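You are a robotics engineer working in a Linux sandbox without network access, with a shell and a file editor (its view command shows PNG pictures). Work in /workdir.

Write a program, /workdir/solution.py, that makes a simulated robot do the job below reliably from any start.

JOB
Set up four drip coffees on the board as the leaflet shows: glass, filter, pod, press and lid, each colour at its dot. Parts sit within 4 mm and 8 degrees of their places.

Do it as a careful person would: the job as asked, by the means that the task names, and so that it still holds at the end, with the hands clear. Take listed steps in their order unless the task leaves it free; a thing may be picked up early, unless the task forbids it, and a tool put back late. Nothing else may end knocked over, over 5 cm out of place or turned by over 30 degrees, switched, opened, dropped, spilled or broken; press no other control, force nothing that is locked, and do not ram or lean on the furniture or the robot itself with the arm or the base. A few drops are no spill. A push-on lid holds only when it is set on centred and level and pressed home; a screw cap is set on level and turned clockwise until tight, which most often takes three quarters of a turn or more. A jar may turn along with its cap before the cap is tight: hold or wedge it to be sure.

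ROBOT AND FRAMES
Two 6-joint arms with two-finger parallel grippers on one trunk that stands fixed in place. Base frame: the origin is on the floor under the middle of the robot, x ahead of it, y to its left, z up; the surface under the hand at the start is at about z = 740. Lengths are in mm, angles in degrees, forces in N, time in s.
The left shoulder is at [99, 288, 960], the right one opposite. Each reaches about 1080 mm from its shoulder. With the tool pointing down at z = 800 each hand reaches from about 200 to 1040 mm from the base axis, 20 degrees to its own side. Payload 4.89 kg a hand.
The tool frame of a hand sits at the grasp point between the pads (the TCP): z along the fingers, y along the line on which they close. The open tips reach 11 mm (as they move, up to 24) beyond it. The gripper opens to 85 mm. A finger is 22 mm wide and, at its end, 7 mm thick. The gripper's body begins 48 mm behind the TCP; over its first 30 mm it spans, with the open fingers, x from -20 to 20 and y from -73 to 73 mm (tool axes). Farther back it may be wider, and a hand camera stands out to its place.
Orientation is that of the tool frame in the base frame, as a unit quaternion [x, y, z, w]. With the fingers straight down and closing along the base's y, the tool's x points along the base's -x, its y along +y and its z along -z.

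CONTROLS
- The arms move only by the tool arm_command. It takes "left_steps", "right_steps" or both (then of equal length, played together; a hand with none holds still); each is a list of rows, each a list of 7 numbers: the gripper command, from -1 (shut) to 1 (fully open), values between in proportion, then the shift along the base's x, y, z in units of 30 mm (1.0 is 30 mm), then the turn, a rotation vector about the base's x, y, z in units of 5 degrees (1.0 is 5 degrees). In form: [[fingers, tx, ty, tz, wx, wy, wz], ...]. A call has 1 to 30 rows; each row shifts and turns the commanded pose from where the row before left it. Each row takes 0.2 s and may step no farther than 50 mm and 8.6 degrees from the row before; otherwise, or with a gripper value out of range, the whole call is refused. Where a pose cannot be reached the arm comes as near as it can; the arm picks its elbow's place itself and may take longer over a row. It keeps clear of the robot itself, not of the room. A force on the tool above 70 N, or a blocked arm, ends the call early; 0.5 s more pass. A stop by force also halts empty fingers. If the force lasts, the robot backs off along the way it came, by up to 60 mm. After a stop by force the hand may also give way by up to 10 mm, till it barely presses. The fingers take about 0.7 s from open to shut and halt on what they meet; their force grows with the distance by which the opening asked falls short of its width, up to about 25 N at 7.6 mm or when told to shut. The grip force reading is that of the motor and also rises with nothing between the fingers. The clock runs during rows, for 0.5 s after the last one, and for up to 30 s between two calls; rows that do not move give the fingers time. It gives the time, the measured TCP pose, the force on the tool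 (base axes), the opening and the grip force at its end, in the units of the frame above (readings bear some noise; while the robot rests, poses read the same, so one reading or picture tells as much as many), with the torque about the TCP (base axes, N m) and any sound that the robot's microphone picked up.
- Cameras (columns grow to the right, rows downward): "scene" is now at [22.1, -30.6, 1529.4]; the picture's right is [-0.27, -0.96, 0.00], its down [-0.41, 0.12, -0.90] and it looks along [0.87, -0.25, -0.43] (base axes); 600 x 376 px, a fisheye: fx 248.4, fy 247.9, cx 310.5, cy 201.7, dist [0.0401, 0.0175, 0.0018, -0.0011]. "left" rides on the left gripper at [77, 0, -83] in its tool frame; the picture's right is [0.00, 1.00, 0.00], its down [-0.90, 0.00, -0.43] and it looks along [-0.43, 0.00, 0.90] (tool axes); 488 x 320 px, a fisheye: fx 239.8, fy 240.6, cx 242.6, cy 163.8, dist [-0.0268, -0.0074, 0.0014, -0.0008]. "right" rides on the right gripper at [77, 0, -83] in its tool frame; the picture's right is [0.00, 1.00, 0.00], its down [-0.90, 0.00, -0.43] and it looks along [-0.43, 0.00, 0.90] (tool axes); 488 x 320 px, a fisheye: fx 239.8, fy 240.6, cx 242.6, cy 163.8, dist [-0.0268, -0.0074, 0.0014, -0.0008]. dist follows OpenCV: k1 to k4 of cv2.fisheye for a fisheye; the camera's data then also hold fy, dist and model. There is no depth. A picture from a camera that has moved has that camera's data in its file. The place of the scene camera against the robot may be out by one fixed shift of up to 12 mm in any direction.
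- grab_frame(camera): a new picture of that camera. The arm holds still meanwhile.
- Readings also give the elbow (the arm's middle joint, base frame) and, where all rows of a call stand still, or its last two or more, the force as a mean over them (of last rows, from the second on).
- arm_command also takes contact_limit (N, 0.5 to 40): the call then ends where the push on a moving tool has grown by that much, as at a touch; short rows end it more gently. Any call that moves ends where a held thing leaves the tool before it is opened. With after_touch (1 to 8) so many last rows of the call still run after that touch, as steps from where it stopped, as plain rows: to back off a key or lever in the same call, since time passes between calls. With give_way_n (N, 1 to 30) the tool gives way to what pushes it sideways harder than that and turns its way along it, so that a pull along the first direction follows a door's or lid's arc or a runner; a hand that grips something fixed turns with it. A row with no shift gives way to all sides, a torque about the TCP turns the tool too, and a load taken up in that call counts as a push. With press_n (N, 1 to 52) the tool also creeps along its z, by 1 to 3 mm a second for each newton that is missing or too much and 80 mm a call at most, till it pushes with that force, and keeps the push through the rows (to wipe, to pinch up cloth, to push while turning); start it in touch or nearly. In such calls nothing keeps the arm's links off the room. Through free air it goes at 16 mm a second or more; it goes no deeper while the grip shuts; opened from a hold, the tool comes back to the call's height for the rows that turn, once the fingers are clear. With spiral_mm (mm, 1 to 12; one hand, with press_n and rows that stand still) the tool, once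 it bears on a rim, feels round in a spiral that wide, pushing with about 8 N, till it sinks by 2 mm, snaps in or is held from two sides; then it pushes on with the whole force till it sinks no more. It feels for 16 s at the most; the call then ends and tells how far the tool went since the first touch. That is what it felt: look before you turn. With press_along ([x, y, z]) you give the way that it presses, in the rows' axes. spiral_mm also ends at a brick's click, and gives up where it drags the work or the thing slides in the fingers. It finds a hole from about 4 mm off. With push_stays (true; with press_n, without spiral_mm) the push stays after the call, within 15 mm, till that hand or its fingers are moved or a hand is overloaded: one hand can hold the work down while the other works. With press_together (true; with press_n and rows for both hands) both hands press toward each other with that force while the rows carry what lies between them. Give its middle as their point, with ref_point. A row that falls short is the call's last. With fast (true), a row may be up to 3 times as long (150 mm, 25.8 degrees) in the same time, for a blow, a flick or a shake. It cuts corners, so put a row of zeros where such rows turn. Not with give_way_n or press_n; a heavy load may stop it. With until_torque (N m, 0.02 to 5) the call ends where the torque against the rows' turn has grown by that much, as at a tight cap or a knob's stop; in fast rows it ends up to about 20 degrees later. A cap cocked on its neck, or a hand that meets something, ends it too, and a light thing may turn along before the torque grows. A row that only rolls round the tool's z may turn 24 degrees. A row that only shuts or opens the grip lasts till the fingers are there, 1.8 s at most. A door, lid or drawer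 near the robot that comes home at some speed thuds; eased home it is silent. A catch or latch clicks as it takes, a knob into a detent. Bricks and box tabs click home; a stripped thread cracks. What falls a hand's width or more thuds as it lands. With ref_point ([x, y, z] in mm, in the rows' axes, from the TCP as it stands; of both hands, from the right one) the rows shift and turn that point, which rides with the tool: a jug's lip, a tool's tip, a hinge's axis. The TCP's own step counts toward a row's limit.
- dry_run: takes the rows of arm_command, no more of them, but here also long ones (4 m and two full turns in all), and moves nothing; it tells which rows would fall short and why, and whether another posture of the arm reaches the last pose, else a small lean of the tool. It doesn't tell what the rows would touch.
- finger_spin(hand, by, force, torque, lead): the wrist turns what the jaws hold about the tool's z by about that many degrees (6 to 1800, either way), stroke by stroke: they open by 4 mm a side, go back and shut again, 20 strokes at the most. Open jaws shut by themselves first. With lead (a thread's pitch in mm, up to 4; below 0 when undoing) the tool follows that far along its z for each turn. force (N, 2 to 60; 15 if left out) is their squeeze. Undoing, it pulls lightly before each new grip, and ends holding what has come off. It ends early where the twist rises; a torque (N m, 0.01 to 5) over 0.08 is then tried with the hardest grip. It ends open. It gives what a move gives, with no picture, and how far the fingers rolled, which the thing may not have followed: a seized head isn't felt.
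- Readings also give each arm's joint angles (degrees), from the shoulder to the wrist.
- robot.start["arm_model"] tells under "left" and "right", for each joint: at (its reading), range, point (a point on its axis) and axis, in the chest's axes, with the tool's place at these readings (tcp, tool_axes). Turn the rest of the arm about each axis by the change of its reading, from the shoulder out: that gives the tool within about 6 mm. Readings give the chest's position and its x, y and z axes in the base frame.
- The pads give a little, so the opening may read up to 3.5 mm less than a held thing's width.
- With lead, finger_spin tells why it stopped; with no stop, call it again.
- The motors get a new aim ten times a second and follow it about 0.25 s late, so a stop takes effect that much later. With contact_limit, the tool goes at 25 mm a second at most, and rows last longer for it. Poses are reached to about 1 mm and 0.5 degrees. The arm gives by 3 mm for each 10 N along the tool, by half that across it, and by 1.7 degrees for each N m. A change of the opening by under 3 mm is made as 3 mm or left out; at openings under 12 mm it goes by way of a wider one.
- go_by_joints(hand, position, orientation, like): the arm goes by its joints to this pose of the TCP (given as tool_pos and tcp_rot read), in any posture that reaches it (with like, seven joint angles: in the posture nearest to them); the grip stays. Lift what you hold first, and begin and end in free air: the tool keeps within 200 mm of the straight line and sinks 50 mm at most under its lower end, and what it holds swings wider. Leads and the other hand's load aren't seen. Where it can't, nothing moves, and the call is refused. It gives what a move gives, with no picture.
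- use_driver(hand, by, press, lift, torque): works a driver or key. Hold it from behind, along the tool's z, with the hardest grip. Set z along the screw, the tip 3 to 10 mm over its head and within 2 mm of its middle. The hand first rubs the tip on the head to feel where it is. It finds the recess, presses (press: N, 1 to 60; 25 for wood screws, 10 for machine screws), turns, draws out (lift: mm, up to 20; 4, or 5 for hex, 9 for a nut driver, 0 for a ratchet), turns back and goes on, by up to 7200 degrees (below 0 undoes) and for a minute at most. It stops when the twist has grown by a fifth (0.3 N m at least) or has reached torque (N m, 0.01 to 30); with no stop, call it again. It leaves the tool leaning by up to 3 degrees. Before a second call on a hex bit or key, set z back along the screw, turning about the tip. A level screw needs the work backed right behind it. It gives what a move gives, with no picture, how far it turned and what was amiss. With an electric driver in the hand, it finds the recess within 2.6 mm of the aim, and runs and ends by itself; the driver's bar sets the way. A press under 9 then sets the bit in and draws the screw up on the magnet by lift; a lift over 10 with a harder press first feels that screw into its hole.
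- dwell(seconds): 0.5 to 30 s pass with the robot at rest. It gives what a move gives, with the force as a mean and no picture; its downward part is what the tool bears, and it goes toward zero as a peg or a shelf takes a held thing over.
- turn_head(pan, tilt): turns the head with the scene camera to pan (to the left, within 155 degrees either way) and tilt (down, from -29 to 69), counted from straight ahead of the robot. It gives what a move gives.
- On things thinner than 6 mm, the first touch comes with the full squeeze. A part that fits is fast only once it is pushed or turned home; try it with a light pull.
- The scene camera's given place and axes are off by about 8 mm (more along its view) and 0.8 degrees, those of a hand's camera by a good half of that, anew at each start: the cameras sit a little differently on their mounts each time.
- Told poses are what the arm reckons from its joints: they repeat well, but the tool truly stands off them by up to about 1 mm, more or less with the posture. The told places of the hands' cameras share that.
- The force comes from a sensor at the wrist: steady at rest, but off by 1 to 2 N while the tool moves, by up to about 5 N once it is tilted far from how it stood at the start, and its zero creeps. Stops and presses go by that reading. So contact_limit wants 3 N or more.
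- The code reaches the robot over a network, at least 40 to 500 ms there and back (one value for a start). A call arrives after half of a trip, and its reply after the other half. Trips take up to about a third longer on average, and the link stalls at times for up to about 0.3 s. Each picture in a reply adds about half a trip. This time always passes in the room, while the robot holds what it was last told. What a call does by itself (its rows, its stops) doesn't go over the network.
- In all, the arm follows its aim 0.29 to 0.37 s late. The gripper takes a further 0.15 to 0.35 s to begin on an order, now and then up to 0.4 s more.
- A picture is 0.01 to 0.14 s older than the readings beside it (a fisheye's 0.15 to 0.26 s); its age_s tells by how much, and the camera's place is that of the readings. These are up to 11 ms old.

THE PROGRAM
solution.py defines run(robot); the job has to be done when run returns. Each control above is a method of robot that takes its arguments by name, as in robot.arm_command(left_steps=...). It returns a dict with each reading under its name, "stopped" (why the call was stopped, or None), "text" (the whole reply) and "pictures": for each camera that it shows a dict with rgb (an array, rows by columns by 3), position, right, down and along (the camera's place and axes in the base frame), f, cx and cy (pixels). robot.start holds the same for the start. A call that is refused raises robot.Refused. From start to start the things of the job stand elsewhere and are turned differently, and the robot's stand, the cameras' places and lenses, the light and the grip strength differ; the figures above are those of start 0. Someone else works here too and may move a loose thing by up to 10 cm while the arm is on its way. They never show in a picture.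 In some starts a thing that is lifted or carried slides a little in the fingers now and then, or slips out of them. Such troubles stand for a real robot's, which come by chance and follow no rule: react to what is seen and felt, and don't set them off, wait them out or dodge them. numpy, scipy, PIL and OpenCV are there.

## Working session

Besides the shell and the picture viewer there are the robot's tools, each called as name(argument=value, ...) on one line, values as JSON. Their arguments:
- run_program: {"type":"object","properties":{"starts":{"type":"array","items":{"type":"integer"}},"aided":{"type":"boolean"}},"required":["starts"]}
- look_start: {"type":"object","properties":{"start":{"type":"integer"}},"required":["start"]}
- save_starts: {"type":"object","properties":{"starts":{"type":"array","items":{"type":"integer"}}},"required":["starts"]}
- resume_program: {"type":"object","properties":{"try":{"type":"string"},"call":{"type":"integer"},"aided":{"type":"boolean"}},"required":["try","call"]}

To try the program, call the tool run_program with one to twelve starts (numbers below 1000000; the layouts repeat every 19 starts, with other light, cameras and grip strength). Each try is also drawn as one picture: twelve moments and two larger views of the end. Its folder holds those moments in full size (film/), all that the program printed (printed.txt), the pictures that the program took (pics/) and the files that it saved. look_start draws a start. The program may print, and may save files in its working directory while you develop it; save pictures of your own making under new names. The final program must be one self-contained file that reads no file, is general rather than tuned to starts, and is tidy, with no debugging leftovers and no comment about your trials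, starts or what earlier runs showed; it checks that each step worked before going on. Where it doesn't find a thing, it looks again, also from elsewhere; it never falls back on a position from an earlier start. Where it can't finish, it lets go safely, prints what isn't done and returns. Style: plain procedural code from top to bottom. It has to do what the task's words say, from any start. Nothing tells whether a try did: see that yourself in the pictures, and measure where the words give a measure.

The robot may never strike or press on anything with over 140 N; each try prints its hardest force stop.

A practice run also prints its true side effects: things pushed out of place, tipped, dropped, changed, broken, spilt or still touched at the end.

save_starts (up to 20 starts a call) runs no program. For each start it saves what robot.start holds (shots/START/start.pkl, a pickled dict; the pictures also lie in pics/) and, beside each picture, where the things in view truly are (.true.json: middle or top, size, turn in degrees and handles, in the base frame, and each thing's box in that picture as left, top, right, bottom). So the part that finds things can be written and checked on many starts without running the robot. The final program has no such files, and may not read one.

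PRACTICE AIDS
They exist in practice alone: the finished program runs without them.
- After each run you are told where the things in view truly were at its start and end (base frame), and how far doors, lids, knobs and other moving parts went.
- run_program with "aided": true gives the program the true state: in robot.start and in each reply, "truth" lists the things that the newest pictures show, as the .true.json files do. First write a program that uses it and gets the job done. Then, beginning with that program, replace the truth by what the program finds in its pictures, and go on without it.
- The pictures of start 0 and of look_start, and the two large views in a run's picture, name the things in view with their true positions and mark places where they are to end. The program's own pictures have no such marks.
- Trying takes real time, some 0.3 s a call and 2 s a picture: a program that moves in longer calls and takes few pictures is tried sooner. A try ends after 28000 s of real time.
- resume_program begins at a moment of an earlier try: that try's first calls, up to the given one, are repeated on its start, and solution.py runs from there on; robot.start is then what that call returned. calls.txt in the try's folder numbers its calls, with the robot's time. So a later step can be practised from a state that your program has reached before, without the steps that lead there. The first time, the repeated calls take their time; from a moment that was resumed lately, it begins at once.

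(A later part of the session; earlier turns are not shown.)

```bash
cd /workdir && wc -l src/*.py && cat src/a_head.py && cat dev/build.sh
```

```text
   85 src/a_head.py
  135 src/b_motion.py
  150 src/c_pictures.py
  128 src/d_board.py
  443 src/e_parts.py
  230 src/f_plan.py
  419 src/g_job.py
 1590 total
"""Set up four drip coffees: glasses, filters, pods, presses and lids, in the leaflet's order.

Lengths are in mm and angles in degrees, in the robot's base frame, unless noted.
"""
import itertools

import cv2
import numpy as np
from scipy.ndimage import gaussian_filter1d, maximum_filter
from scipy.optimize import least_squares, linear_sum_assignment
from scipy.spatial import Delaunay
from scipy.spatial.transform import Rotation, Slerp

HANDS = {"left": 1, "right": -1}
UP = np.array([0.0, 0.0, 1.0])
# The table's height, its corners around the board, and how far from its middle the room is free to either side.
TABLE_Z, TABLE_CORNERS, FREE_ASIDE = 740.0, ((-245.0, -655.0), (490.0, 655.0)), 835.0
CAMERA_AT = np.array([77.0, 0.0, -83.0])
CAMERA_ALONG = np.array([-0.43, 0.0, 0.90])
SHOULDER = np.array([60.0, 420.0, 960.0])
WRIST_BEHIND, WRIST_ASIDE, WRIST_LINK = 242.0, 134.0, 100.0
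MOST_REACH, MOST_STRETCH, MOST_ROLL = 1100.0, 805.0, 166.0

BOARD_TOP, BOARD_MIDDLE, BOARD_HALF = 18.5, -8.0, (58.0, 203.0)
RING_PITCH, RING_RADIUS, RING_TOP = 98.0, 32.45, 30.0
DOT_AHEAD, DOT_RADIUS = 52.1, 10.4
LEAFLET_HALF, LEAFLET_RIDGE, LEAFLET_LEAN = 207.0, 133.0, 25.0

MOST_ROUNDS, MOST_SETBACKS = 80, 12
STEPS = ("glass", "filter", "pod", "press", "lid")
HUES = {"red": 355.0, "yellow": 42.0, "green": 140.0, "blue": 218.0}

# Each part is round. Its body is made of cones (lower radius, upper radius, bottom, top), the widest first.
BODIES = {
    "glass": [(27.5, 29.8, 0.0, 85.4)],
    "filter": [(40.6, 40.6, 7.0, 8.3), (26.0, 26.0, 0.0, 7.0), (28.0, 28.0, 8.3, 62.7)],
    "pod": [(23.6, 23.6, 0.0, 19.0)],
    "press": [(24.3, 24.3, 0.0, 5.0), (5.8, 5.8, 20.0, 34.3)],
    "lid": [(29.7, 29.7, 7.0, 9.5), (24.2, 24.2, 0.0, 7.0), (7.4, 7.4, 14.0, 28.4)],
}
# Seen upright from above, its outline is made of (radius, height, points of that circle, kind of edge).
OUTLINES = {
    "glass": [(28.9, 85.4, "all", "light line"), (27.5, 1.5, "near", "fall")]
             + [(27.5 + 0.03 * z, z, "sides", "fall") for z in (10.0, 20.0, 30.0, 40.0, 50.0, 60.0)],
    "filter": [(40.55, 8.3, "all", "step"), (28.05, 62.7, "far", "step"), (26.95, 62.9, "near", "step")]
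              + [(28.0, z, "sides", "step") for z in (30.0, 40.0, 50.0)],
    "pod": [(12.7, 19.3, "all", "step"), (5.5, 19.1, "all", "step"), (24.0, 4.0, "near", "step"),
            (22.8, 18.0, "far", "step")],
    "press": [(24.25, 5.0, "all", "step"), (4.95, 34.3, "all", "step"), (5.8, 27.0, "sides", "step"),
              (19.25, 5.0, "all", "holes"), (12.8, 5.0, "all", "holes")],
    "lid": [(29.7, 9.0, "all", "step"), (7.5, 14.5, "near", "step"), (7.3, 28.3, "far", "step"),
            (7.5, 21.0, "sides", "step")],
}
# How well a picture has to match that outline, or that of any fallen part, for the part to count as seen.
LEAST_MATCH = {"glass": 0.42, "filter": 0.55, "pod": 0.5, "press": 0.4, "lid": 0.55, "fallen": 0.4}
# The same for close views of a part that is being searched for.
LEAST_FIND = {"glass": 0.45, "filter": 0.56, "pod": 0.52, "press": 0.42, "lid": 0.49}
# The tilts at which it can come to rest after a fall.
RESTS = {"glass": (88.4, 180.0), "filter": (103.0, 180.0), "pod": (90.0, 180.0), "press": (122.0,), "lid": (138.5,)}
# Heights of its foot over the table: where it meets the rim of the part below, and where it comes to rest.
ENTRIES = {"glass": 30.0, "filter": 103.3, "pod": 158.0, "press": 158.0, "lid": 158.0}
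SEATS = {"glass": 18.1, "filter": 96.1, "pod": 105.0, "press": 123.1, "lid": 151.5}
# How it is held: the width there, the height of the fingertips over its foot, how far from the tips
# its axis crosses the pads, the openings to come with and to let go with, and the most the hand may lean.
GRIPS = {
    "glass": dict(width=59.2, tips=52.0, inset=15.0, come=82.0, leave=74.0, lean=36),
    "filter": dict(width=55.8, tips=30.0, inset=15.0, come=78.0, leave=70.0, lean=36),
    "pod": dict(width=48.3, tips=7.0, inset=4.0, come=68.0, leave=60.0, lean=24),
    "press": dict(width=11.9, tips=19.0, inset=6.5, come=40.0, leave=19.0, lean=18),
    "lid": dict(width=15.0, tips=14.0, inset=6.0, come=42.0, leave=30.0, lean=30),
}
# A fallen part is held across its axis: the height over its foot and the width there,
# for a hand that comes from its top and for one that comes from its foot.
SIDE_GRIPS = {
    "glass": ((55.0, 58.5), (30.0, 57.0)),
    "filter": ((40.0, 55.8), (7.6, 81.2)),
    "pod": ((10.0, 47.5), (3.5, 47.8)),
    "press": ((2.5, 48.5), (2.5, 48.5)),
    "lid": ((8.0, 59.4), (8.0, 59.4)),
}
# The greatest tilt from which it settles upright when it is let go on the table.
SAFE_TILTS = {"glass": 8.0, "filter": 18.0, "pod": 45.0, "press": 50.0, "lid": 54.0}

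arms = {}
world = {}
#!/bin/bash
cd /workdir; cat src/*.py > solution.py
if [ "$1" != final ]; then cat dev/tracer.py >> solution.py; fi
if [ "$1" = drop ]; then cat dev/drop.py >> solution.py; fi
if [ "$1" = mess ]; then python3 - >> solution.py <<'F'
s=open('/workdir/src/f_plan.py').read(); b=s[s.index('def best_turn'):s.index('def next_turn')]
print(open('/workdir/dev/mess.py').read().replace('@@BEST_TURN@@',b))
F
fi
python3 -m py_compile solution.py && wc -l solution.py
```

```bash
cd /workdir && cat src/g_job.py
```

```text
# ---------------------------------------------------------------- looking over the table

def other_hand(hand):
    return "left" if hand == "right" else "right"


def park(robot, hand):
    point = np.array([380.0, 520.0 * HANDS[hand], TABLE_Z + 300.0])
    return np.linalg.norm(arms[hand]["at"] - point) < 6.0 or travel(robot, hand, point, tool_axes(0.0))


def look_from(robot, x, y, lean):
    """A view by each hand, from places that mirror each other."""
    move(robot, {hand: camera_pose((x, y * side, TABLE_Z + 315.0), 0.0, lean) for hand, side in HANDS.items()})
    return [look(robot, hand) for hand in HANDS]


def find_board(robot):
    """Find the board and calibrate both cameras on it; gives the views taken, or None."""
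    views, score = [], 0.0
    for x, y in ((500.0, 170.0), (660.0, 170.0), (580.0, 330.0), (720.0, 150.0), (400.0, 150.0)):
        views += look_from(robot, x, y, 0.0)
        score, board = max([spot_board(view) for view in views[-2:]] + ([(score, board)] if score else []),
                           key=lambda spot: spot[0])
        if score > 0.72 and len(views) > 2:
            break
    if score < 0.55:
        return None
    world.update(board=board, middle=board[1], leaflet=board + (200.0, 0.0, 0.0))
    (ahead, along), boards = board_axes(board), []
    for hand, side in HANDS.items():
        park(robot, other_hand(hand))
        target = np.append(board[:2] + 50.0 * side * along - 25.0 * ahead, TABLE_Z + 190.0)
        for yaws in ((-100.0, 50.0), (-60.0, 10.0)):
            for yaw in side * np.array(yaws):
                travel(robot, hand, *camera_pose(target - 100.0 * tool_axes(yaw) @ CAMERA_ALONG, yaw, 0.0))
                views.append(look(robot, hand))
            fitted, arms[hand]["mount"], quality = fit_mount([view for view in views if view["hand"] == hand], board)
            if quality > 0.45:
                break
        else:
            return None
        boards.append(fitted)
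    world["board"] = np.mean(boards, 0)
    views = [prepared(view) for view in views]
    for hand in HANDS:
        arms[hand]["table"] = table_colour([view for view in views if view["hand"] == hand])
    hues = [colour_at(views, circles([dot], TABLE_Z + BOARD_TOP, 4.0, 12)[0])[0] for dot in dot_centres(world["board"])]
    world["colours"] = min(itertools.permutations(HUES), key=lambda names: sum(map(hue_gap, hues, names)))
    return views


def wanted(part):
    """Whether the set still lacks a part of this kind and colour, and no known part is in its place."""
    alike = sum((p["kind"], p["colour"]) == (part["kind"], part["colour"]) for p in known_parts())
    apart = all(np.linalg.norm(middle(p) - middle(part)) > 25.0 for p in world["loose"])
    return apart and alike < (4 if part["colour"] == "plain" else 1)


def lacking():
    return [kind for kind in STEPS if sum(part["kind"] == kind for part in known_parts()) < 4]


def seated(kind, slot, place):
    """The part of this kind that belongs to a ring, as it stands when it is set in over this place."""
    colour = world["colours"][slot] if kind in ("filter", "lid") else "plain"
    return dict(kind=kind, colour=colour, foot=np.append(place, TABLE_Z + SEATS[kind]), axis=UP)


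def forget(part):
    world["loose"] = [other for other in world["loose"] if other is not part]


def look_over(robot, shift=0.0):
    """Views of the whole table."""
    far = min(780.0, world["board"][0] + 70.0)
    for hand in HANDS:
        arms[hand]["asked"] = 85.0
        park(robot, hand)
    places = ((500.0, 460.0, -5.0), (660.0, 460.0, 0.0), (far, 460.0, 12.0),
              (far, 170.0, 12.0), (660.0, 170.0, 0.0), (500.0, 170.0, -5.0))
    return [view for x, y, lean in places for view in look_from(robot, x - 0.5 * shift, y + shift, lean)]


def look_closely(robot, point, slant):
    """Views of a point from close by and from different sides."""
    views = []
    for hand, at, axes in viewpoints(point, slant):
        arms[hand]["asked"] = 85.0
        park(robot, other_hand(hand))
        travel(robot, hand, at, axes)
        views.append(look(robot, hand))
    return views


def examine(robot, part):
    """Go and see how a part really lies, and list it as loose if it is there; tells whether it is."""
    world["loose"].append(part)
    views = look_closely(robot, middle(part), 17.5)
    forget(part)
    seen = identify(views, [part["kind"]], middle(part)[:2]) if views else None
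    if seen and seen["score"] > LEAST_FIND[seen["kind"]] and wanted(seen):
        world["loose"].append(seen)
        return True
    return False


def find_lacking(robot, views, places):
    """Search these places, and those where parts seem to stand, for the parts that are lacking."""
    for place in places + [part["foot"][:2] for part in standing_parts(views) if wanted(part)][:6]:
        if lacking() and all(np.linalg.norm(middle(part)[:2] - place) > 20.0 for part in world["loose"]):
            part = identify(nearest_views(views, place), lacking(), place)
            if part and wanted(part):
                examine(robot, part)


def still_there(views, part):
    near = nearest_views(views, part["foot"])
    return best_match(near, part["kind"], part["foot"], part["axis"], 2.0, 1.0)[0] > least_match(part)


def first_survey(robot, close_views):
    """Find the leaflet and the parts, and keep how the table looks without the parts."""
    views = look_over(robot)
    world["leaflet"] = find_leaflet(views, world["board"])
    for part in standing_parts(views + close_views):
        if wanted(part):
            world["loose"].append(part)
    world["background"] = detail_map(views)[1]
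    corners = [part["foot"] for part in world["loose"][:16]] + list(board_marks(world["board"]))
    world["area"] = Delaunay(np.array(corners)[:, :2])
    if lacking():
        find_lacking(robot, views + look_over(robot, 110.0), [])


def search(robot, views):
    """Look for the lacking parts on the table, then on the stacks; the hands leave room for them there."""
    for slot, (stack, ring) in enumerate(zip(world["stacks"], ring_centres(world["board"]))):
        if len(stack) < len(STEPS) and wanted(seated(STEPS[len(stack)], slot, ring)):
            world["supposed"][slot] = seated(STEPS[len(stack)], slot, ring)
    places = changed_places(views)
    find_lacking(robot, views, places)
    if lacking():
        find_lacking(robot, look_over(robot, 110.0), places)
    for slot, part in world["supposed"].items():
        if wanted(part):
            world["stacks"][slot].append(part)
            inspect(robot, slot)
    world["supposed"] = {}


def survey(robot):
    """Look over the table again: keep the parts that are still in their places, and search for the others."""
    views = look_over(robot)
    world["loose"] = [part for part in world["loose"] if still_there(views, part)]
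    for slot, stack in enumerate(world["stacks"]):
        outer = [part for part in stack if part["kind"] not in ("pod", "press")]
        if outer and not still_there(views, outer[-1]):
            inspect(robot, slot)
    if lacking():
        search(robot, views)


def fit_seat(views, part):
    """Fit a part that should sit at its seat, but may sit higher and askew; gives its foot, its axis and the match."""
    kind, seat = part["kind"], part["foot"]
    fits = []
    for extra in np.linspace(0.0, ENTRIES[kind] - SEATS[kind], 4):
        foot = best_match(views, kind, seat + extra * UP, UP, 10.0, 2.0)[1]
        fits.append(fit_part(views, kind, foot, UP, (3, 3, 3, 4, 4, 0), (6, 4, 3, 2)))
    foot, axis, score = fit_part(views, kind, seat, UP, (3, 3, 0, 0, 0, 0), (4, 3, 2))
    askew = max(fits, key=lambda fit: fit[2])
    return askew if askew[2] > score + 0.1 else (foot, axis, score)


def inspect(robot, slot):
    """Look closely at a ring: what sits well stays on its stack, what sits askew counts as loose, the rest is gone."""
    stack = world["stacks"][slot]
    views = look_closely(robot, middle(stack[-1]), 5.0)
    while stack:
        part = stack.pop()
        foot, axis, score = fit_seat(views, part)
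        seen = dict(part, foot=foot, axis=axis)
        if score > LEAST_MATCH[part["kind"]] and part_colour(views, seen) == part["colour"]:
            if part["kind"] == "pod" or np.linalg.norm(foot - part["foot"]) < 4.0 and axis[2] > 0.993:
                stack.append(part)
            else:
                world["loose"].append(seen)
            return


# ---------------------------------------------------------------- taking and putting

def holding(robot, hand):
    """Whether anything stays between the fingers when they are shut."""
    set_fingers(robot, hand, 0.0)
    return arms[hand]["opening"] > 5.0


def take(robot, hand, part, axes, offset, width, come):
    """Check that the part is still there, and grip it with the TCP at this offset from its foot.

    Gives the load, which is the part with its foot and axis in the tool's frame, or None.
    """
    arm = arms[hand]
    arm["asked"] = come
    park(robot, other_hand(hand))
    if not travel(robot, hand, within_reach(hand, part["foot"] + offset + 75.0 * UP, axes), axes):
        world["bumps"].append((part["foot"] + offset, axes[:, 1]))
        return None
    forget(part)
    foot = sight(look(robot, hand), part, 7.0)
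    if foot is None:
        return None
    move(robot, {hand: (within_reach(hand, foot + offset + 70.0 * UP, axes), axes)})
    for _ in range(3):
        if foot is None:
            break
        if not feel_to(robot, hand, foot + offset, axes):
            world["bumps"].append((foot + offset, axes[:, 1]))
            break
        part["foot"] = foot
        foot = sight(look(robot, hand), part, 6.0)
        if foot is not None and np.linalg.norm(foot - part["foot"]) < 2.5:
            if holding(robot, hand) and abs(arm["opening"] - width) < 4.0:
                foot, axis = np.array([foot - arm["at"], part["axis"]]) @ arm["axes"] * (1, 0, 1)
                return dict(part, foot=foot, axis=axis / np.linalg.norm(axis))
            set_fingers(robot, hand, come)
            break
    rise(robot, hand, 60.0)
    return None


def held(hand, load):
    """The load as a part in the base frame."""
    arm = arms[hand]
    return dict(load, foot=arm["at"] + arm["axes"] @ load["foot"], axis=arm["axes"] @ load["axis"])


def check_load(view, load):
    """See whether the part has slid up or down, or else shifted or swung in the fingers, and note how it lies now."""
    part, axes = held(view["hand"], load), view["axes"]
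    kind, foot, axis = part["kind"], part["foot"], part["axis"]
    frame = np.column_stack([np.cross(axes[:, 1], UP), axes[:, 1], UP])
    feet = foot - np.outer(np.arange(-10.0, 20.0), UP)
    slid, _, score = fit_part([view], kind, feet[match([view], kind, feet, axis).argmax()], axis,
                              (0, 1, 3, 0, 0, 0), (3, 3, 2), frame)
    shifted, swung, free_score = fit_part([view], kind, slid, axis, (3, 1, 3, 0, 4, 0), (6, 4, 3, 2), frame)
    if free_score > max(score + 0.08, LEAST_MATCH[kind]):
        foot, axis = shifted, swung
    elif score > LEAST_MATCH[kind]:
        foot = slid if abs(slid[2] - foot[2]) > 2.0 else np.append(slid[:2], foot[2])
    load["foot"], load["axis"] = (foot - view["tool"]) @ axes, axis @ axes


def find_target(view, load, slot):
    """Where the held part has to go, as this view shows it; None if that place isn't recognised."""
    stack = world["stacks"][slot]
    view = without(view, blocks_of([held(view["hand"], load)]), 4)
    if len(stack) >= 2:  # into the filter, on the side of its play that is nearer to the ring's middle
        foot = sight(view, stack[1], 4.0)
        return None if foot is None else 0.65 * foot[:2] + 0.35 * ring_centres(world["board"])[slot]
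    view = without(view, blocks_of(part for part in sum(world["stacks"], []) if part["kind"] == "filter"))
    board, quality = fit_board([view], world["board"])
    return ring_centres(board)[slot] if quality > 0.42 else None


def lower(robot, hand, load, axes, place, start, end):
    """Bring the load's foot over a place, and down from one height towards another till it touches."""
    point = np.append(place, start) - axes @ load["foot"]
    if not travel(robot, hand, point, axes, load):
        return False
    point = point + np.append(place - held(hand, load)["foot"][:2], -2.0)
    move(robot, {hand: (point, axes)})
    feel_to(robot, hand, point - (start - end) * UP, axes, 4.0, 2.0)
    return True


def upright(axes, load):
    """The tool's axes nearest to these with which the load stands upright."""
    return Rotation.from_rotvec(np.cross(axes @ load["axis"], UP)).as_matrix() @ axes


def let_go(robot, hand, opening, lift=0.0):
    if lift:
        rise(robot, hand, lift)
    set_fingers(robot, hand, opening)
    rise(robot, hand, 70.0)
    set_fingers(robot, hand, 85.0)


def sink(robot, hand):
    """Go straight down till the load touches."""
    point, axes = arms[hand]["aim"]
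    feel_to(robot, hand, np.append(point[:2], TABLE_Z + 20.0), axes, 4.0)


def set_down(robot, hand, load, choices):
    """Set the held part down by the first of these choices (axes, place of its middle) that the hand gets to."""
    for axes, place in choices:
        foot = resting_foot(load["kind"], place, axes @ load["axis"])
        if lower(robot, hand, load, axes, foot[:2], foot[2] + 20.0, foot[2] - 8.0):
            break
        world["bumps"].append((foot - axes @ load["foot"], axes[:, 1]))
        if not holding(robot, hand):
            return None
    else:
        sink(robot, hand)
    part = held(hand, load)
    let_go(robot, hand, min(arms[hand]["opening"] + 15.0, 85.0))
    return part


def put(robot, hand, load, axes, slot):
    """Carry the held part to its ring and set it in; gives it as it should now stand, or None."""
    kind = load["kind"]
    entry, rest = TABLE_Z + ENTRIES[kind], TABLE_Z + release_height(kind)
    for attempt in range(3):
        point = np.append(ring_centres(world["board"])[slot], entry) - axes @ load["foot"]
        back = (max(travel_height(hand, point, axes, load) - point[2], 45.0) + 10.0 * attempt) / axes[2, 2]
        if travel(robot, hand, point + back * axes[:, 2], axes, load):
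            view = look(robot, hand)
            check_load(view, load)
            place = find_target(view, load, slot)
            if place is not None and lower(robot, hand, load, upright(axes, load), place, entry + 15.0, rest - 5.0):
                if arms[hand]["opening"] < 5.0:
                    let_go(robot, hand, 0.0)
                    return seated(kind, slot, place)
                if held(hand, load)["foot"][2] - rest < (3.5 if attempt < 2 else 10.0):
                    let_go(robot, hand, GRIPS[kind]["leave"], 1.5 if kind == "pod" else 0.0)
                    return seated(kind, slot, place)
        if not holding(robot, hand):
            break
    return None


def carry_out(robot, carry):
    """Take a part, set it in at its ring and see that it sits there; tells whether it does."""
    hand, part, slot = carry["hand"], carry["part"], carry["slot"]
    kind, grip, stack = part["kind"], GRIPS[part["kind"]], world["stacks"][slot]
    load = take(robot, hand, part, carry["take"], hold_point(kind, 0.0, carry["take"]), grip["width"], grip["come"])
    if load is None:
        return False
    placed = put(robot, hand, load, carry["put"], slot)
    if placed is None:
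        if holding(robot, hand):
            set_down(robot, hand, load, [(upright(carry["take"], load), part["foot"][:2])])
        return False
    stack.append(placed)
    view = look(robot, hand)
    foot = sight(view, placed, 6.0)
    if foot is None or np.linalg.norm(foot - placed["foot"]) > 4.0 or part_colour([view], placed) != part["colour"]:
        inspect(robot, slot)
    return len(stack) > STEPS.index(kind)


def turn_over(robot, turn):
    """Take a part, set it down as planned and see how it then lies; tells whether it is found there."""
    hand, part, width = turn["hand"], turn["part"], turn["width"]
    load = take(robot, hand, part, turn["take"], turn["offset"], width, min(width + turn["spare"], 85.0))
    if load is None:
        return False
    part = set_down(robot, hand, load, [(turn["put"], turn["place"]), (turn["take"], middle(part)[:2])])
    return part is not None and examine(robot, part)


# ---------------------------------------------------------------- the job

def advance(robot, kind):
    """Set one part of this kind in its place, or else make one ready for that; tells whether it went as planned."""
    carry = next_carry(kind, [slot for slot, stack in enumerate(world["stacks"]) if len(stack) == STEPS.index(kind)])
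    if carry:
        return carry_out(robot, carry)
    turn = next_turn(kind)
    return bool(turn) and turn_over(robot, turn)


def steps_left():
    return STEPS[min(len(stack) for stack in world["stacks"]):]


def do_job(robot):
    views = find_board(robot)
    if views is None:
        print("The board was not found.")
        return
    first_survey(robot, views[-4:])
    setbacks = 0
    for _ in range(MOST_ROUNDS):
        went_well = advance(robot, steps_left()[0])
        if not went_well or not steps_left():
            survey(robot)
        setbacks += not went_well
        if not steps_left() or setbacks == MOST_SETBACKS:
            break
    for hand in HANDS:
        park(robot, hand)


def run(robot):
    world.update(middle=0.0, loose=[], stacks=[[], [], [], []], supposed={}, bumps=[])
    arms.update({hand: {"mount": np.zeros(6), "asked": 85.0} for hand in HANDS})
    note(robot.start)
    for arm in arms.values():
        arm["aim"] = arm["at"], arm["axes"]
    try:
        do_job(robot)
    except robot.Refused as refusal:
        print("A call was refused:", refusal)
        for hand, arm in arms.items():
            if arm["asked"] == 0.0:
                arm["aim"] = arm["at"], arm["axes"]
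                sink(robot, hand)
                let_go(robot, hand, min(arm["opening"] + 15.0, 85.0))
    for slot, stack in enumerate(world["stacks"]):
        if len(stack) < len(STEPS):
            print(f"Not done at ring {slot + 1} from the right:", ", ".join(STEPS[len(stack):]))
```

```bash
cd /workdir && cat src/f_plan.py src/b_motion.py
```

```text
# ---------------------------------------------------------------- choosing hands and poses

def obstacles(but=()):
    """The rings and all known and supposed parts but these, as upright cylinders (x, y, radius, top)."""
    things = [(*centre, RING_RADIUS + 2.0, TABLE_Z + RING_TOP) for centre in ring_centres(world["board"])]
    for part in known_parts() + list(world["supposed"].values()):
        if not any(part is other for other in but):
            foot, axis = part["foot"], part["axis"]
            for _, radius, bottom, top in BODIES[part["kind"]]:
                heights = [top] if abs(axis[2]) > 0.99 else np.linspace(bottom, top, 5)[1:-1]
                reach = radius * np.hypot(*axis[:2]) + (top - bottom) * (axis[2] < -0.99)
                things += [(x, y, radius, z + reach) for x, y, z in foot + np.outer(heights, axis)]
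    return np.array(things)


def distances(points, things):
    """How far points are from the nearest of these cylinders, of the board and of the leaflet; below 0 inside."""
    def outside(a, b):
        return np.where((a > 0) & (b > 0), np.hypot(a, b), np.maximum(a, b))

    x, y, z = (points[..., i, None] for i in range(3))
    to_things = outside(np.hypot(x - things[:, 0], y - things[:, 1]) - things[:, 2], z - things[:, 3]).min(-1)
    height, lean = points[..., 2] - TABLE_Z, np.radians(LEAFLET_LEAN)
    behind, along = ((points[..., :2] - world["board"][:2]) @ way for way in board_axes(world["board"]))
    edges = outside(abs(behind - BOARD_MIDDLE) - BOARD_HALF[0], abs(along) - BOARD_HALF[1])
    behind, along = ((points[..., :2] - world["leaflet"][:2]) @ way for way in board_axes(world["leaflet"]))
    faces = (abs(behind - LEAFLET_RIDGE) - LEAFLET_RIDGE) * np.cos(lean) + height * np.sin(lean)
    return np.min([to_things, outside(edges, height - BOARD_TOP), outside(faces, abs(along) - LEAFLET_HALF)], 0)


def hold_costs(hand, opening, points, axes, things, least_room=3.0):
    """What it costs to have the hand at each of these poses; infinite where it can't be there."""
    centres, radii = arm_spheres(hand, opening, points, axes)
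    room = np.minimum((distances(centres, things) - radii).min(1), (centres[..., 2] - radii - TABLE_Z)[:, 8:].min(1))
    room = np.minimum(room, side_room(centres, radii))
    _, stretch, roll, _ = posture(hand, points, axes)
    raised = posture(hand, np.column_stack([points[:, :2], np.full(len(points), TABLE_Z + 250.0)]), axes)[1]
    cost = 0.05 * np.maximum(22.0 - room, 0) ** 2 + 0.003 * np.maximum(raised - 760.0, 0) ** 2 + 0.01 * abs(roll)
    for point, jaws in world["bumps"]:
        cost += 40.0 * (np.linalg.norm(points - point, axis=1) < 20.0) * (abs(axes[..., 1] @ jaws) > 0.94)
    fits = (room > least_room) & (np.maximum(stretch, raised - 25.0) < MOST_STRETCH) & (abs(roll) < MOST_ROLL)
    return np.where(fits, cost, np.inf)


def hold_point(kind, foot, axes):
    """Where the TCP is when a tool with these axes holds an upright part whose foot is here."""
    grip, down = GRIPS[kind], axes[..., 2]
    height = grip["tips"] - grip["inset"] * down[..., 2:] + 11.0 * abs(axes[..., 2:, 0])
    return foot + height * UP - (tip_reach(grip["width"]) - grip["inset"]) * down


def best_hold(hand, kind, foot, lean, opening, things):
    """The cost and the tool's axes of the best way to hold an upright part here at this lean."""
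    axes = tool_axes(np.arange(-180.0, 180.0, 7.5)[:, None], lean)
    costs = hold_costs(hand, opening, hold_point(kind, foot, axes), axes, things)
    return costs.min(), axes[costs.argmin()]


def best_carries(parts, slots):
    """For each of these upright parts of one kind and each slot: the cheapest way to carry it there."""
    kind = parts[0]["kind"]
    grip = GRIPS[kind]
    rings = ring_centres(world["board"])
    ends = [(part["foot"], grip["come"], obstacles([part])) for part in parts]
    ends += [(np.append(rings[slot], TABLE_Z + release_height(kind)), grip["leave"], obstacles(world["stacks"][slot]))
             for slot in slots]
    carries = [[{"cost": np.inf} for _ in slots] for _ in parts]
    for hand, lean in itertools.product(HANDS, range(-grip["lean"], grip["lean"] + 1, 6)):
        holds = [best_hold(hand, kind, foot, lean, opening, things) for foot, opening, things in ends]
        for i, j in itertools.product(range(len(parts)), range(len(slots))):
            (take_cost, take_axes), (put_cost, put_axes) = holds[i], holds[len(parts) + j]
            cost = (take_cost + put_cost + 10.0 * (lean / grip["lean"]) ** 2 + (lean < 0)
                    + 0.004 * np.linalg.norm(parts[i]["foot"][:2] - rings[slots[j]]))
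            if cost < carries[i][j]["cost"]:
                carries[i][j] = dict(cost=cost, hand=hand, part=parts[i], slot=slots[j], take=take_axes, put=put_axes)
    return carries


def release_height(kind):
    """The height of a part's foot when it is let go; the fingers don't fit into the filter, so a pod slides in."""
    return ENTRIES[kind] - GRIPS[kind]["tips"] if kind == "pod" else SEATS[kind]


def next_carry(kind, slots):
    """Pair the upright parts of a kind with the slots, and give the pair to do now: the hardest that can be done."""
    parts = [part for part in world["loose"] if part["kind"] == kind and stands(part)]
    if not parts:
        return None
    carries = best_carries(parts, slots)
    costs = np.array([[min(carry["cost"], 1e3) if part["colour"] in ("plain", world["colours"][slot]) else 1e4
                       for carry, slot in zip(row, slots)] for row, part in zip(carries, parts)])
    pairs = [(i, j) for i, j in zip(*linear_sum_assignment(costs)) if costs[i, j] < 1e3]
    if not pairs:
        return None
    i, j = max(pairs, key=lambda pair: costs[pair])
    return carries[i][j]


def free_places(part, count=10):
    """Places in the area where the parts stood at first that have the most room for this part."""
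    places = ground_grid(*table_area(), 20.0).reshape(-1, 2)
    places = places[world["area"].find_simplex(places) >= 0]
    rooms = distances(np.column_stack([places, np.full(len(places), TABLE_Z)]), obstacles([part]))
    chosen = []
    for place in places[np.argsort(-rooms)[:max((rooms > 70.0).sum(), 1)]]:
        if len(chosen) < count and all(np.linalg.norm(place - other) > 55.0 for other in chosen):
            chosen.append(place)
    return chosen


def side_load(part, tilt, lean, inset):
    """The part as the load of a hand at this lean that grips it while it is tilted along the hand's heading."""
    kind, axes, axis = part["kind"], tool_axes(0.0, lean), tilted(tilt)
    if tilt == 0.0:
        offset, width = hold_point(kind, 0.0, axes), GRIPS[kind]["width"]
    else:
        height, width = SIDE_GRIPS[kind][int(axes[:, 2] @ axis > 0.0)]
        offset = height * axis - (tip_reach(width) - inset) * axes[:, 2]
    return dict(part, foot=-offset @ axes, axis=axis @ axes, width=width)


def load_costs(hand, load, feet, axes, things, spare):
    """What it costs to be round the load with its foot at these places, the jaws wider than it by spare."""
    points, opening = feet - axes @ load["foot"], min(load["width"] + spare, 85.0)
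    lowest = points[:, 2] - abs(axes[:, 2]) @ (11.0, opening / 2 + 7.0, tip_reach(load["width"]))
    costs = hold_costs(hand, opening, points, axes, things, -2.0) + 60.0 * (1.0 + axes[:, 2, 2]) ** 2
    return np.where((lowest > TABLE_Z + 2.5) & (axes[:, 2, 2] < -0.55), costs + 40.0 * abs(axes[:, 2, 1]), np.inf)


def side_takes(part, things):
    """All ways to take a part across its axis, as (cost, hand, axes, spare, load, tilt plus lean)."""
    kind, axis = part["kind"], part["axis"]
    tilt, heading = np.degrees([np.arccos(np.clip(axis[2], -1.0, 1.0)), np.arctan2(axis[1], axis[0])])
    if abs(axis[2]) > 0.9:
        sides, rolls = [(180.0 * (axis[2] < 0), heading)], np.arange(-180.0, 180.0, 15.0)
    else:
        sides, rolls = [(tilt, heading), (-tilt, heading + 180.0)], np.arange(-24.0, 25.0, 8.0)
    rolls = Rotation.from_rotvec(np.outer(rolls, axis), degrees=True).as_matrix()
    for hand, (tilt, yaw), lean in itertools.product(HANDS, sides, range(-54, 55, 6)):
        if tilt != 0.0 or abs(lean) <= GRIPS[kind]["lean"]:
            axes, takes = rolls @ tool_axes(yaw, lean), []
            for inset, spare, extra in ((13.0, 20.0, 0.0), (6.0, 20.0, 4.0), (5.0, 9.0, 12.0)):
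                load = side_load(part, tilt, lean, inset)
                costs = load_costs(hand, load, part["foot"], axes, things, spare) + extra
                costs[abs(axes[:, 2, 1]) > 0.3 * spare / (inset + 9.0) + 0.03] = np.inf
                takes.append((costs.min(), hand, axes[costs.argmin()], spare, load, tilt + lean))
            yield min(takes, key=lambda way: way[0])


def best_turn(part):
    """The best way to take a part and set it down in the open: upright if one grip can do that, else on its side."""
    kind, things = part["kind"], obstacles([part])
    places, yaws = map(np.array, zip(*itertools.product(free_places(part), np.arange(-180.0, 180.0, 15.0))))
    options, best = [], None
    for way, lean in itertools.product(side_takes(part, things), range(-54, 55, 6)):
        tilt = (way[5] - lean + 180.0) % 360.0 - 180.0
        if abs(tilt) <= SAFE_TILTS[kind]:
            options.append((way[0] + 8.0 * (tilt / SAFE_TILTS[kind]) ** 2, way, lean, tilt))
        elif abs(abs(tilt) - RESTS[kind][0]) <= 3.0 and not stands(part):
            options.append((way[0] + 50.0, way, lean, tilt))
    for cost, (_, hand, take_axes, spare, load, _), lean, tilt in sorted(options, key=lambda option: option[0]):
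        if cost >= (best["cost"] if best else np.inf):
            break
        axes = tool_axes(yaws[:, None], lean)
        feet = np.array([resting_foot(kind, place, axis) for place, axis in zip(places, axes @ load["axis"])])
        costs = cost + load_costs(hand, load, feet, axes, things, 14.0)
        costs += 0.02 * np.linalg.norm(feet - part["foot"], axis=1)
        if abs(tilt) > SAFE_TILTS[kind]:  # it has to be taken again from there
            next_grips = [(side_load(part, side * abs(tilt), -42.0 * side, 6.0), feet,
                           tool_axes(yaws[:, None] + 180.0 * (side * tilt < 0), -42.0 * side)) for side in (-1, 1)]
            costs += np.min([load_costs(taker, *grip, things, 20.0) for taker in HANDS for grip in next_grips], 0)
        if costs.min() < (best["cost"] if best else np.inf):
            best = dict(cost=costs.min(), hand=hand, part=part, take=take_axes, offset=-take_axes @ load["foot"],
                        width=load["width"], spare=spare, put=axes[costs.argmin()], place=places[costs.argmin()])
    return best


def next_turn(kind):
    """How to set a loose part of this kind upright in the open, or else how to get a neighbour out of its way."""
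    for part in (part for part in world["loose"] if part["kind"] == kind):
        for near in sorted(world["loose"], key=lambda other: np.linalg.norm(middle(other) - middle(part)))[:4]:
            turn = best_turn(near) if np.linalg.norm(middle(near) - middle(part)) < 130.0 else None
            if turn:
                return turn
    return None


def viewpoints(point, slant):
    """The two best poses, as (hand, TCP, axes), from which to see a point from close by and from different sides."""
    things, yaws, options, chosen = obstacles(), np.arange(-180.0, 180.0, 15.0), [], []
    for hand, distance, lean in itertools.product(HANDS, (165.0, 200.0, 240.0, 290.0), (0.0, 15.0, 30.0)):
        axes = tool_axes(yaws[:, None], lean)
        points = point - axes @ (CAMERA_AT + distance * tilted(-slant))
        costs = hold_costs(hand, 85.0, points, axes, things, 15.0) + 0.1 * distance + 0.2 * lean
        options += [(cost, hand, at, frame) for cost, at, frame in zip(costs, points, axes) if cost < np.inf]
    while options and len(chosen) < 2:
        chosen.append(min(options, key=lambda option: option[0])[1:])
        options = [(cost + 15.0 * (hand != chosen[-1][0]), hand, at, frame) for cost, hand, at, frame in options
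                   if frame[:, 1] @ chosen[-1][2][:, 1] < 0.3]
    return chosen


def travel_height(hand, point, axes, load=None):
    """The height of the TCP at which the hand and its load pass over everything on the way to this pose."""
    points, frames = route(hand, point, axes, 20.0)
    centres, radii = arm_spheres(hand, arms[hand]["opening"], points, frames)
    if load:
        rims = np.concatenate(blocks_of([load]))[::2]
        centres = np.concatenate([centres, points[:, None] + rims @ frames.transpose(0, 2, 1)], 1)
        radii = np.append(radii, np.zeros(len(rims)))
    centres, things = centres - points[:, None] * UP, obstacles()
    lowest = TABLE_Z + BODIES["glass"][0][3] + 22.0 - (centres[..., 2] - radii).min()
    heights = lowest + np.arange(0.0, 260.0, 8.0)
    rooms = np.array([(distances(centres + height * UP, things) - radii).min() for height in heights])
    return heights[(np.minimum(rooms, 20.0) - 0.03 * (heights - lowest)).argmax()]


def travel(robot, hand, point, axes, load=None):
    """Rise as far as needed, cross over and come down to this pose; tells whether the hand got there."""
    height = travel_height(hand, point, axes, load)
    start, start_axes = arms[hand]["aim"]
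    if start[2] < height - 2.0:
        if not move(robot, {hand: (within_reach(hand, np.append(start[:2], height), start_axes), start_axes)}, 30.0):
            return False
    if point[2] > height - 2.0:
        return move(robot, {hand: (point, axes)})
    over = within_reach(hand, np.append(point[:2], height), axes)
    return move(robot, {hand: (over, axes)}) and feel_to(robot, hand, point, axes)


# ---------------------------------------------------------------- moving the arms

def about_z(angle):
    return Rotation.from_euler("z", angle, degrees=True).as_matrix()


def tool_axes(yaw, lean=0.0):
    """Fingers down and jaws level; the camera trails the heading yaw, the tips lean towards it."""
    return about_z(yaw) @ Rotation.from_euler("y", 180.0 - lean, degrees=True).as_matrix()


def tip_reach(opening):
    """How far the fingertips stand beyond the TCP at this opening."""
    return np.sqrt(57.15 ** 2 - (opening / 2 - 5.0) ** 2) - 32.0


def posture(hand, points, axes):
    """For tool poses: the arm's heading, its stretch, its last joint's roll and the places of its wrist's joints."""
    side = HANDS[hand]
    shoulder = SHOULDER * (1, side, 1)
    wrist = points - WRIST_BEHIND * axes[..., 2] - shoulder
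    aside = np.arcsin(WRIST_ASIDE / np.maximum(np.hypot(wrist[..., 0], wrist[..., 1]), WRIST_ASIDE))
    heading = np.arctan2(wrist[..., 1], wrist[..., 0]) + side * aside
    across = np.stack([-np.sin(heading), np.cos(heading), 0 * heading], -1)
    link = np.cross(axes[..., 2], across)
    link /= np.linalg.norm(link, axis=-1, keepdims=True)
    joints = np.stack([wrist - WRIST_LINK * link + share * side * WRIST_ASIDE * across for share in (0, 0.5, 1)], -2)
    roll = np.arctan2(-(axes[..., 1] * link).sum(-1), -(axes[..., 0] * link).sum(-1))
    return np.degrees(heading), np.linalg.norm(joints[..., 2, :], axis=-1), np.degrees(roll), joints + shoulder


def arm_spheres(hand, opening, points, axes):
    """For tool poses: centres and radii of spheres around the pads (the first eight), the hand and the wrist."""
    face, tip = opening / 2, tip_reach(opening)
    finger = [(-6.5, face + 3.5, tip - 4, 5.5), (6.5, face + 3.5, tip - 4, 5.5), (0, face + 5, tip - 17, 12),
              (0, face + 7, tip - 34, 13), (0, face + 15, tip - 54, 18), (0, max(face + 9, 42), -66, 23)]
    body = [(0, 0, -85, 40), (0, 0, -130, 42), (0, 0, -185, 46), (0, 0, -WRIST_BEHIND, 60),
            (77, 0, -95, 26), (50, 0, -95, 24), (-45, 0, -90, 23)]
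    spheres = np.array([(x, side * y, z, radius) for x, y, z, radius in finger for side in (-1, 1)] + body, float)
    centres = points[:, None] + spheres[:, :3] @ axes.transpose(0, 2, 1)
    return np.concatenate([centres, posture(hand, points, axes)[3]], 1), np.append(spheres[:, 3], [58.0] * 3)


def side_room(centres, radii):
    """For each pose: how far its spheres stay clear of the walls that may stand beyond the table's ends."""
    return FREE_ASIDE - (abs(centres[..., 1] - world["middle"]) + radii).max(1)


def within_reach(hand, points, axes, most=MOST_STRETCH):
    """The points, drawn in towards the shoulder where the arm is too short for them."""
    heading, stretch, _, _ = posture(hand, points, axes)
    inwards = -np.stack([np.cos(np.radians(heading)), np.sin(np.radians(heading)), 0 * heading], -1)
    return points + inwards * 1.1 * np.maximum(stretch - most, 0.0)[..., None]


def wound_yaw(hand, point, axes):
    """The tool's yaw, counted the way round that the last joint can take."""
    heading, _, roll, _ = posture(hand, point, axes)
    return heading + roll + (np.degrees(np.arctan2(-axes[0, 1], axes[1, 1])) - heading - roll + 180) % 360 - 180


def route(hand, point, axes, step):
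    """Poses from the arm's present aim, itself included, to this pose: straight, as far as reach and room allow."""
    def poses(shares):
        frames = about_z(np.interp(shares, (0, 1), yaws)[:, None]) @ Slerp((0, 1), tilts)(shares).as_matrix()
        points = within_reach(hand, start + np.outer(shares, point - start), frames, most)
        points[:, 1] += HANDS[hand] * np.minimum(side_room(*arm_spheres(hand, 85.0, points, frames)), 0.0)
        return points, frames

    start, start_axes = arms[hand]["aim"]
    most = max(posture(hand, start, start_axes)[1], posture(hand, point, axes)[1], MOST_STRETCH)
    yaws = wound_yaw(hand, start, start_axes), wound_yaw(hand, point, axes)
    tilts = Rotation.from_matrix([about_z(-yaws[0]) @ start_axes, about_z(-yaws[1]) @ axes])
    turn = abs(yaws[1] - yaws[0]) + np.degrees((tilts[0].inv() * tilts[1]).magnitude())
    length = 100.0 * np.linalg.norm(np.diff(poses(np.linspace(0.0, 1.0, 101))[0], axis=0), axis=1).max()
    return poses(np.linspace(0.0, 1.0, int(max(length / step, turn / 8.0)) + 2))


def rows_to(hand, point, axes, step):
    points, frames = route(hand, point, axes, step)
    turns = Rotation.from_matrix(frames[1:] @ frames[:-1].transpose(0, 2, 1)).as_rotvec(degrees=True)
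    fingers = np.full(len(turns), arms[hand]["asked"] / 42.5 - 1.0)
    return np.column_stack([fingers, np.diff(points, axis=0) / 30.0, turns / 5.0]).tolist()


def note(reply):
    """Keep the readings of a reply."""
    for hand, arm in arms.items():
        arm["at"] = np.array(reply[hand + "_tool_pos"], float)
        arm["axes"] = Rotation.from_quat(reply[hand + "_tcp_rot"]).as_matrix()
        arm["opening"] = float(reply[hand + "_opening"])


def move(robot, goals, step=45.0, **options):
    """Go straight to goals, {hand: (point, axes)}; tells whether the hands got there without a stop."""
    rows = {hand: rows_to(hand, *goal, step) for hand, goal in goals.items()}
    length = max(len(r) for r in rows.values())
    for r in rows.values():
        r += [[r[0][0]] + [0.0] * 6] * (length - len(r))
    for first in range(0, length, 30):
        reply = robot.arm_command(**{hand + "_steps": r[first:first + 30] for hand, r in rows.items()}, **options)
        note(reply)
        if reply["stopped"]:
            break
    arrived = True
    for hand, (point, axes) in goals.items():
        arm = arms[hand]
        there = np.linalg.norm(arm["at"] - point) < 6.0 and np.trace(axes.T @ arm["axes"]) > 2.997
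        there = there and not reply["stopped"]
        arm["aim"] = (point, axes) if there else (arm["at"], arm["axes"])
        arrived = arrived and there
    return arrived


def rise(robot, hand, by):
    point, axes = arms[hand]["aim"]
    return move(robot, {hand: (within_reach(hand, point + by * UP, axes), axes)}, step=20.0)


def feel_to(robot, hand, point, axes, limit=6.0, step=5.0):
    """Go slowly to a pose, but stop at a touch; tells whether the hand got there untouched."""
    return move(robot, {hand: (point, axes)}, step=step, contact_limit=limit)


def set_fingers(robot, hand, opening):
    arms[hand]["asked"] = opening
    note(robot.arm_command(**{hand + "_steps": [[opening / 42.5 - 1.0] + [0.0] * 6]}))


def camera_pose(place, yaw, lean):
    """The tool pose that puts the hand's camera at place."""
    axes = tool_axes(yaw, lean)
    return np.asarray(place, float) - axes @ CAMERA_AT, axes
```

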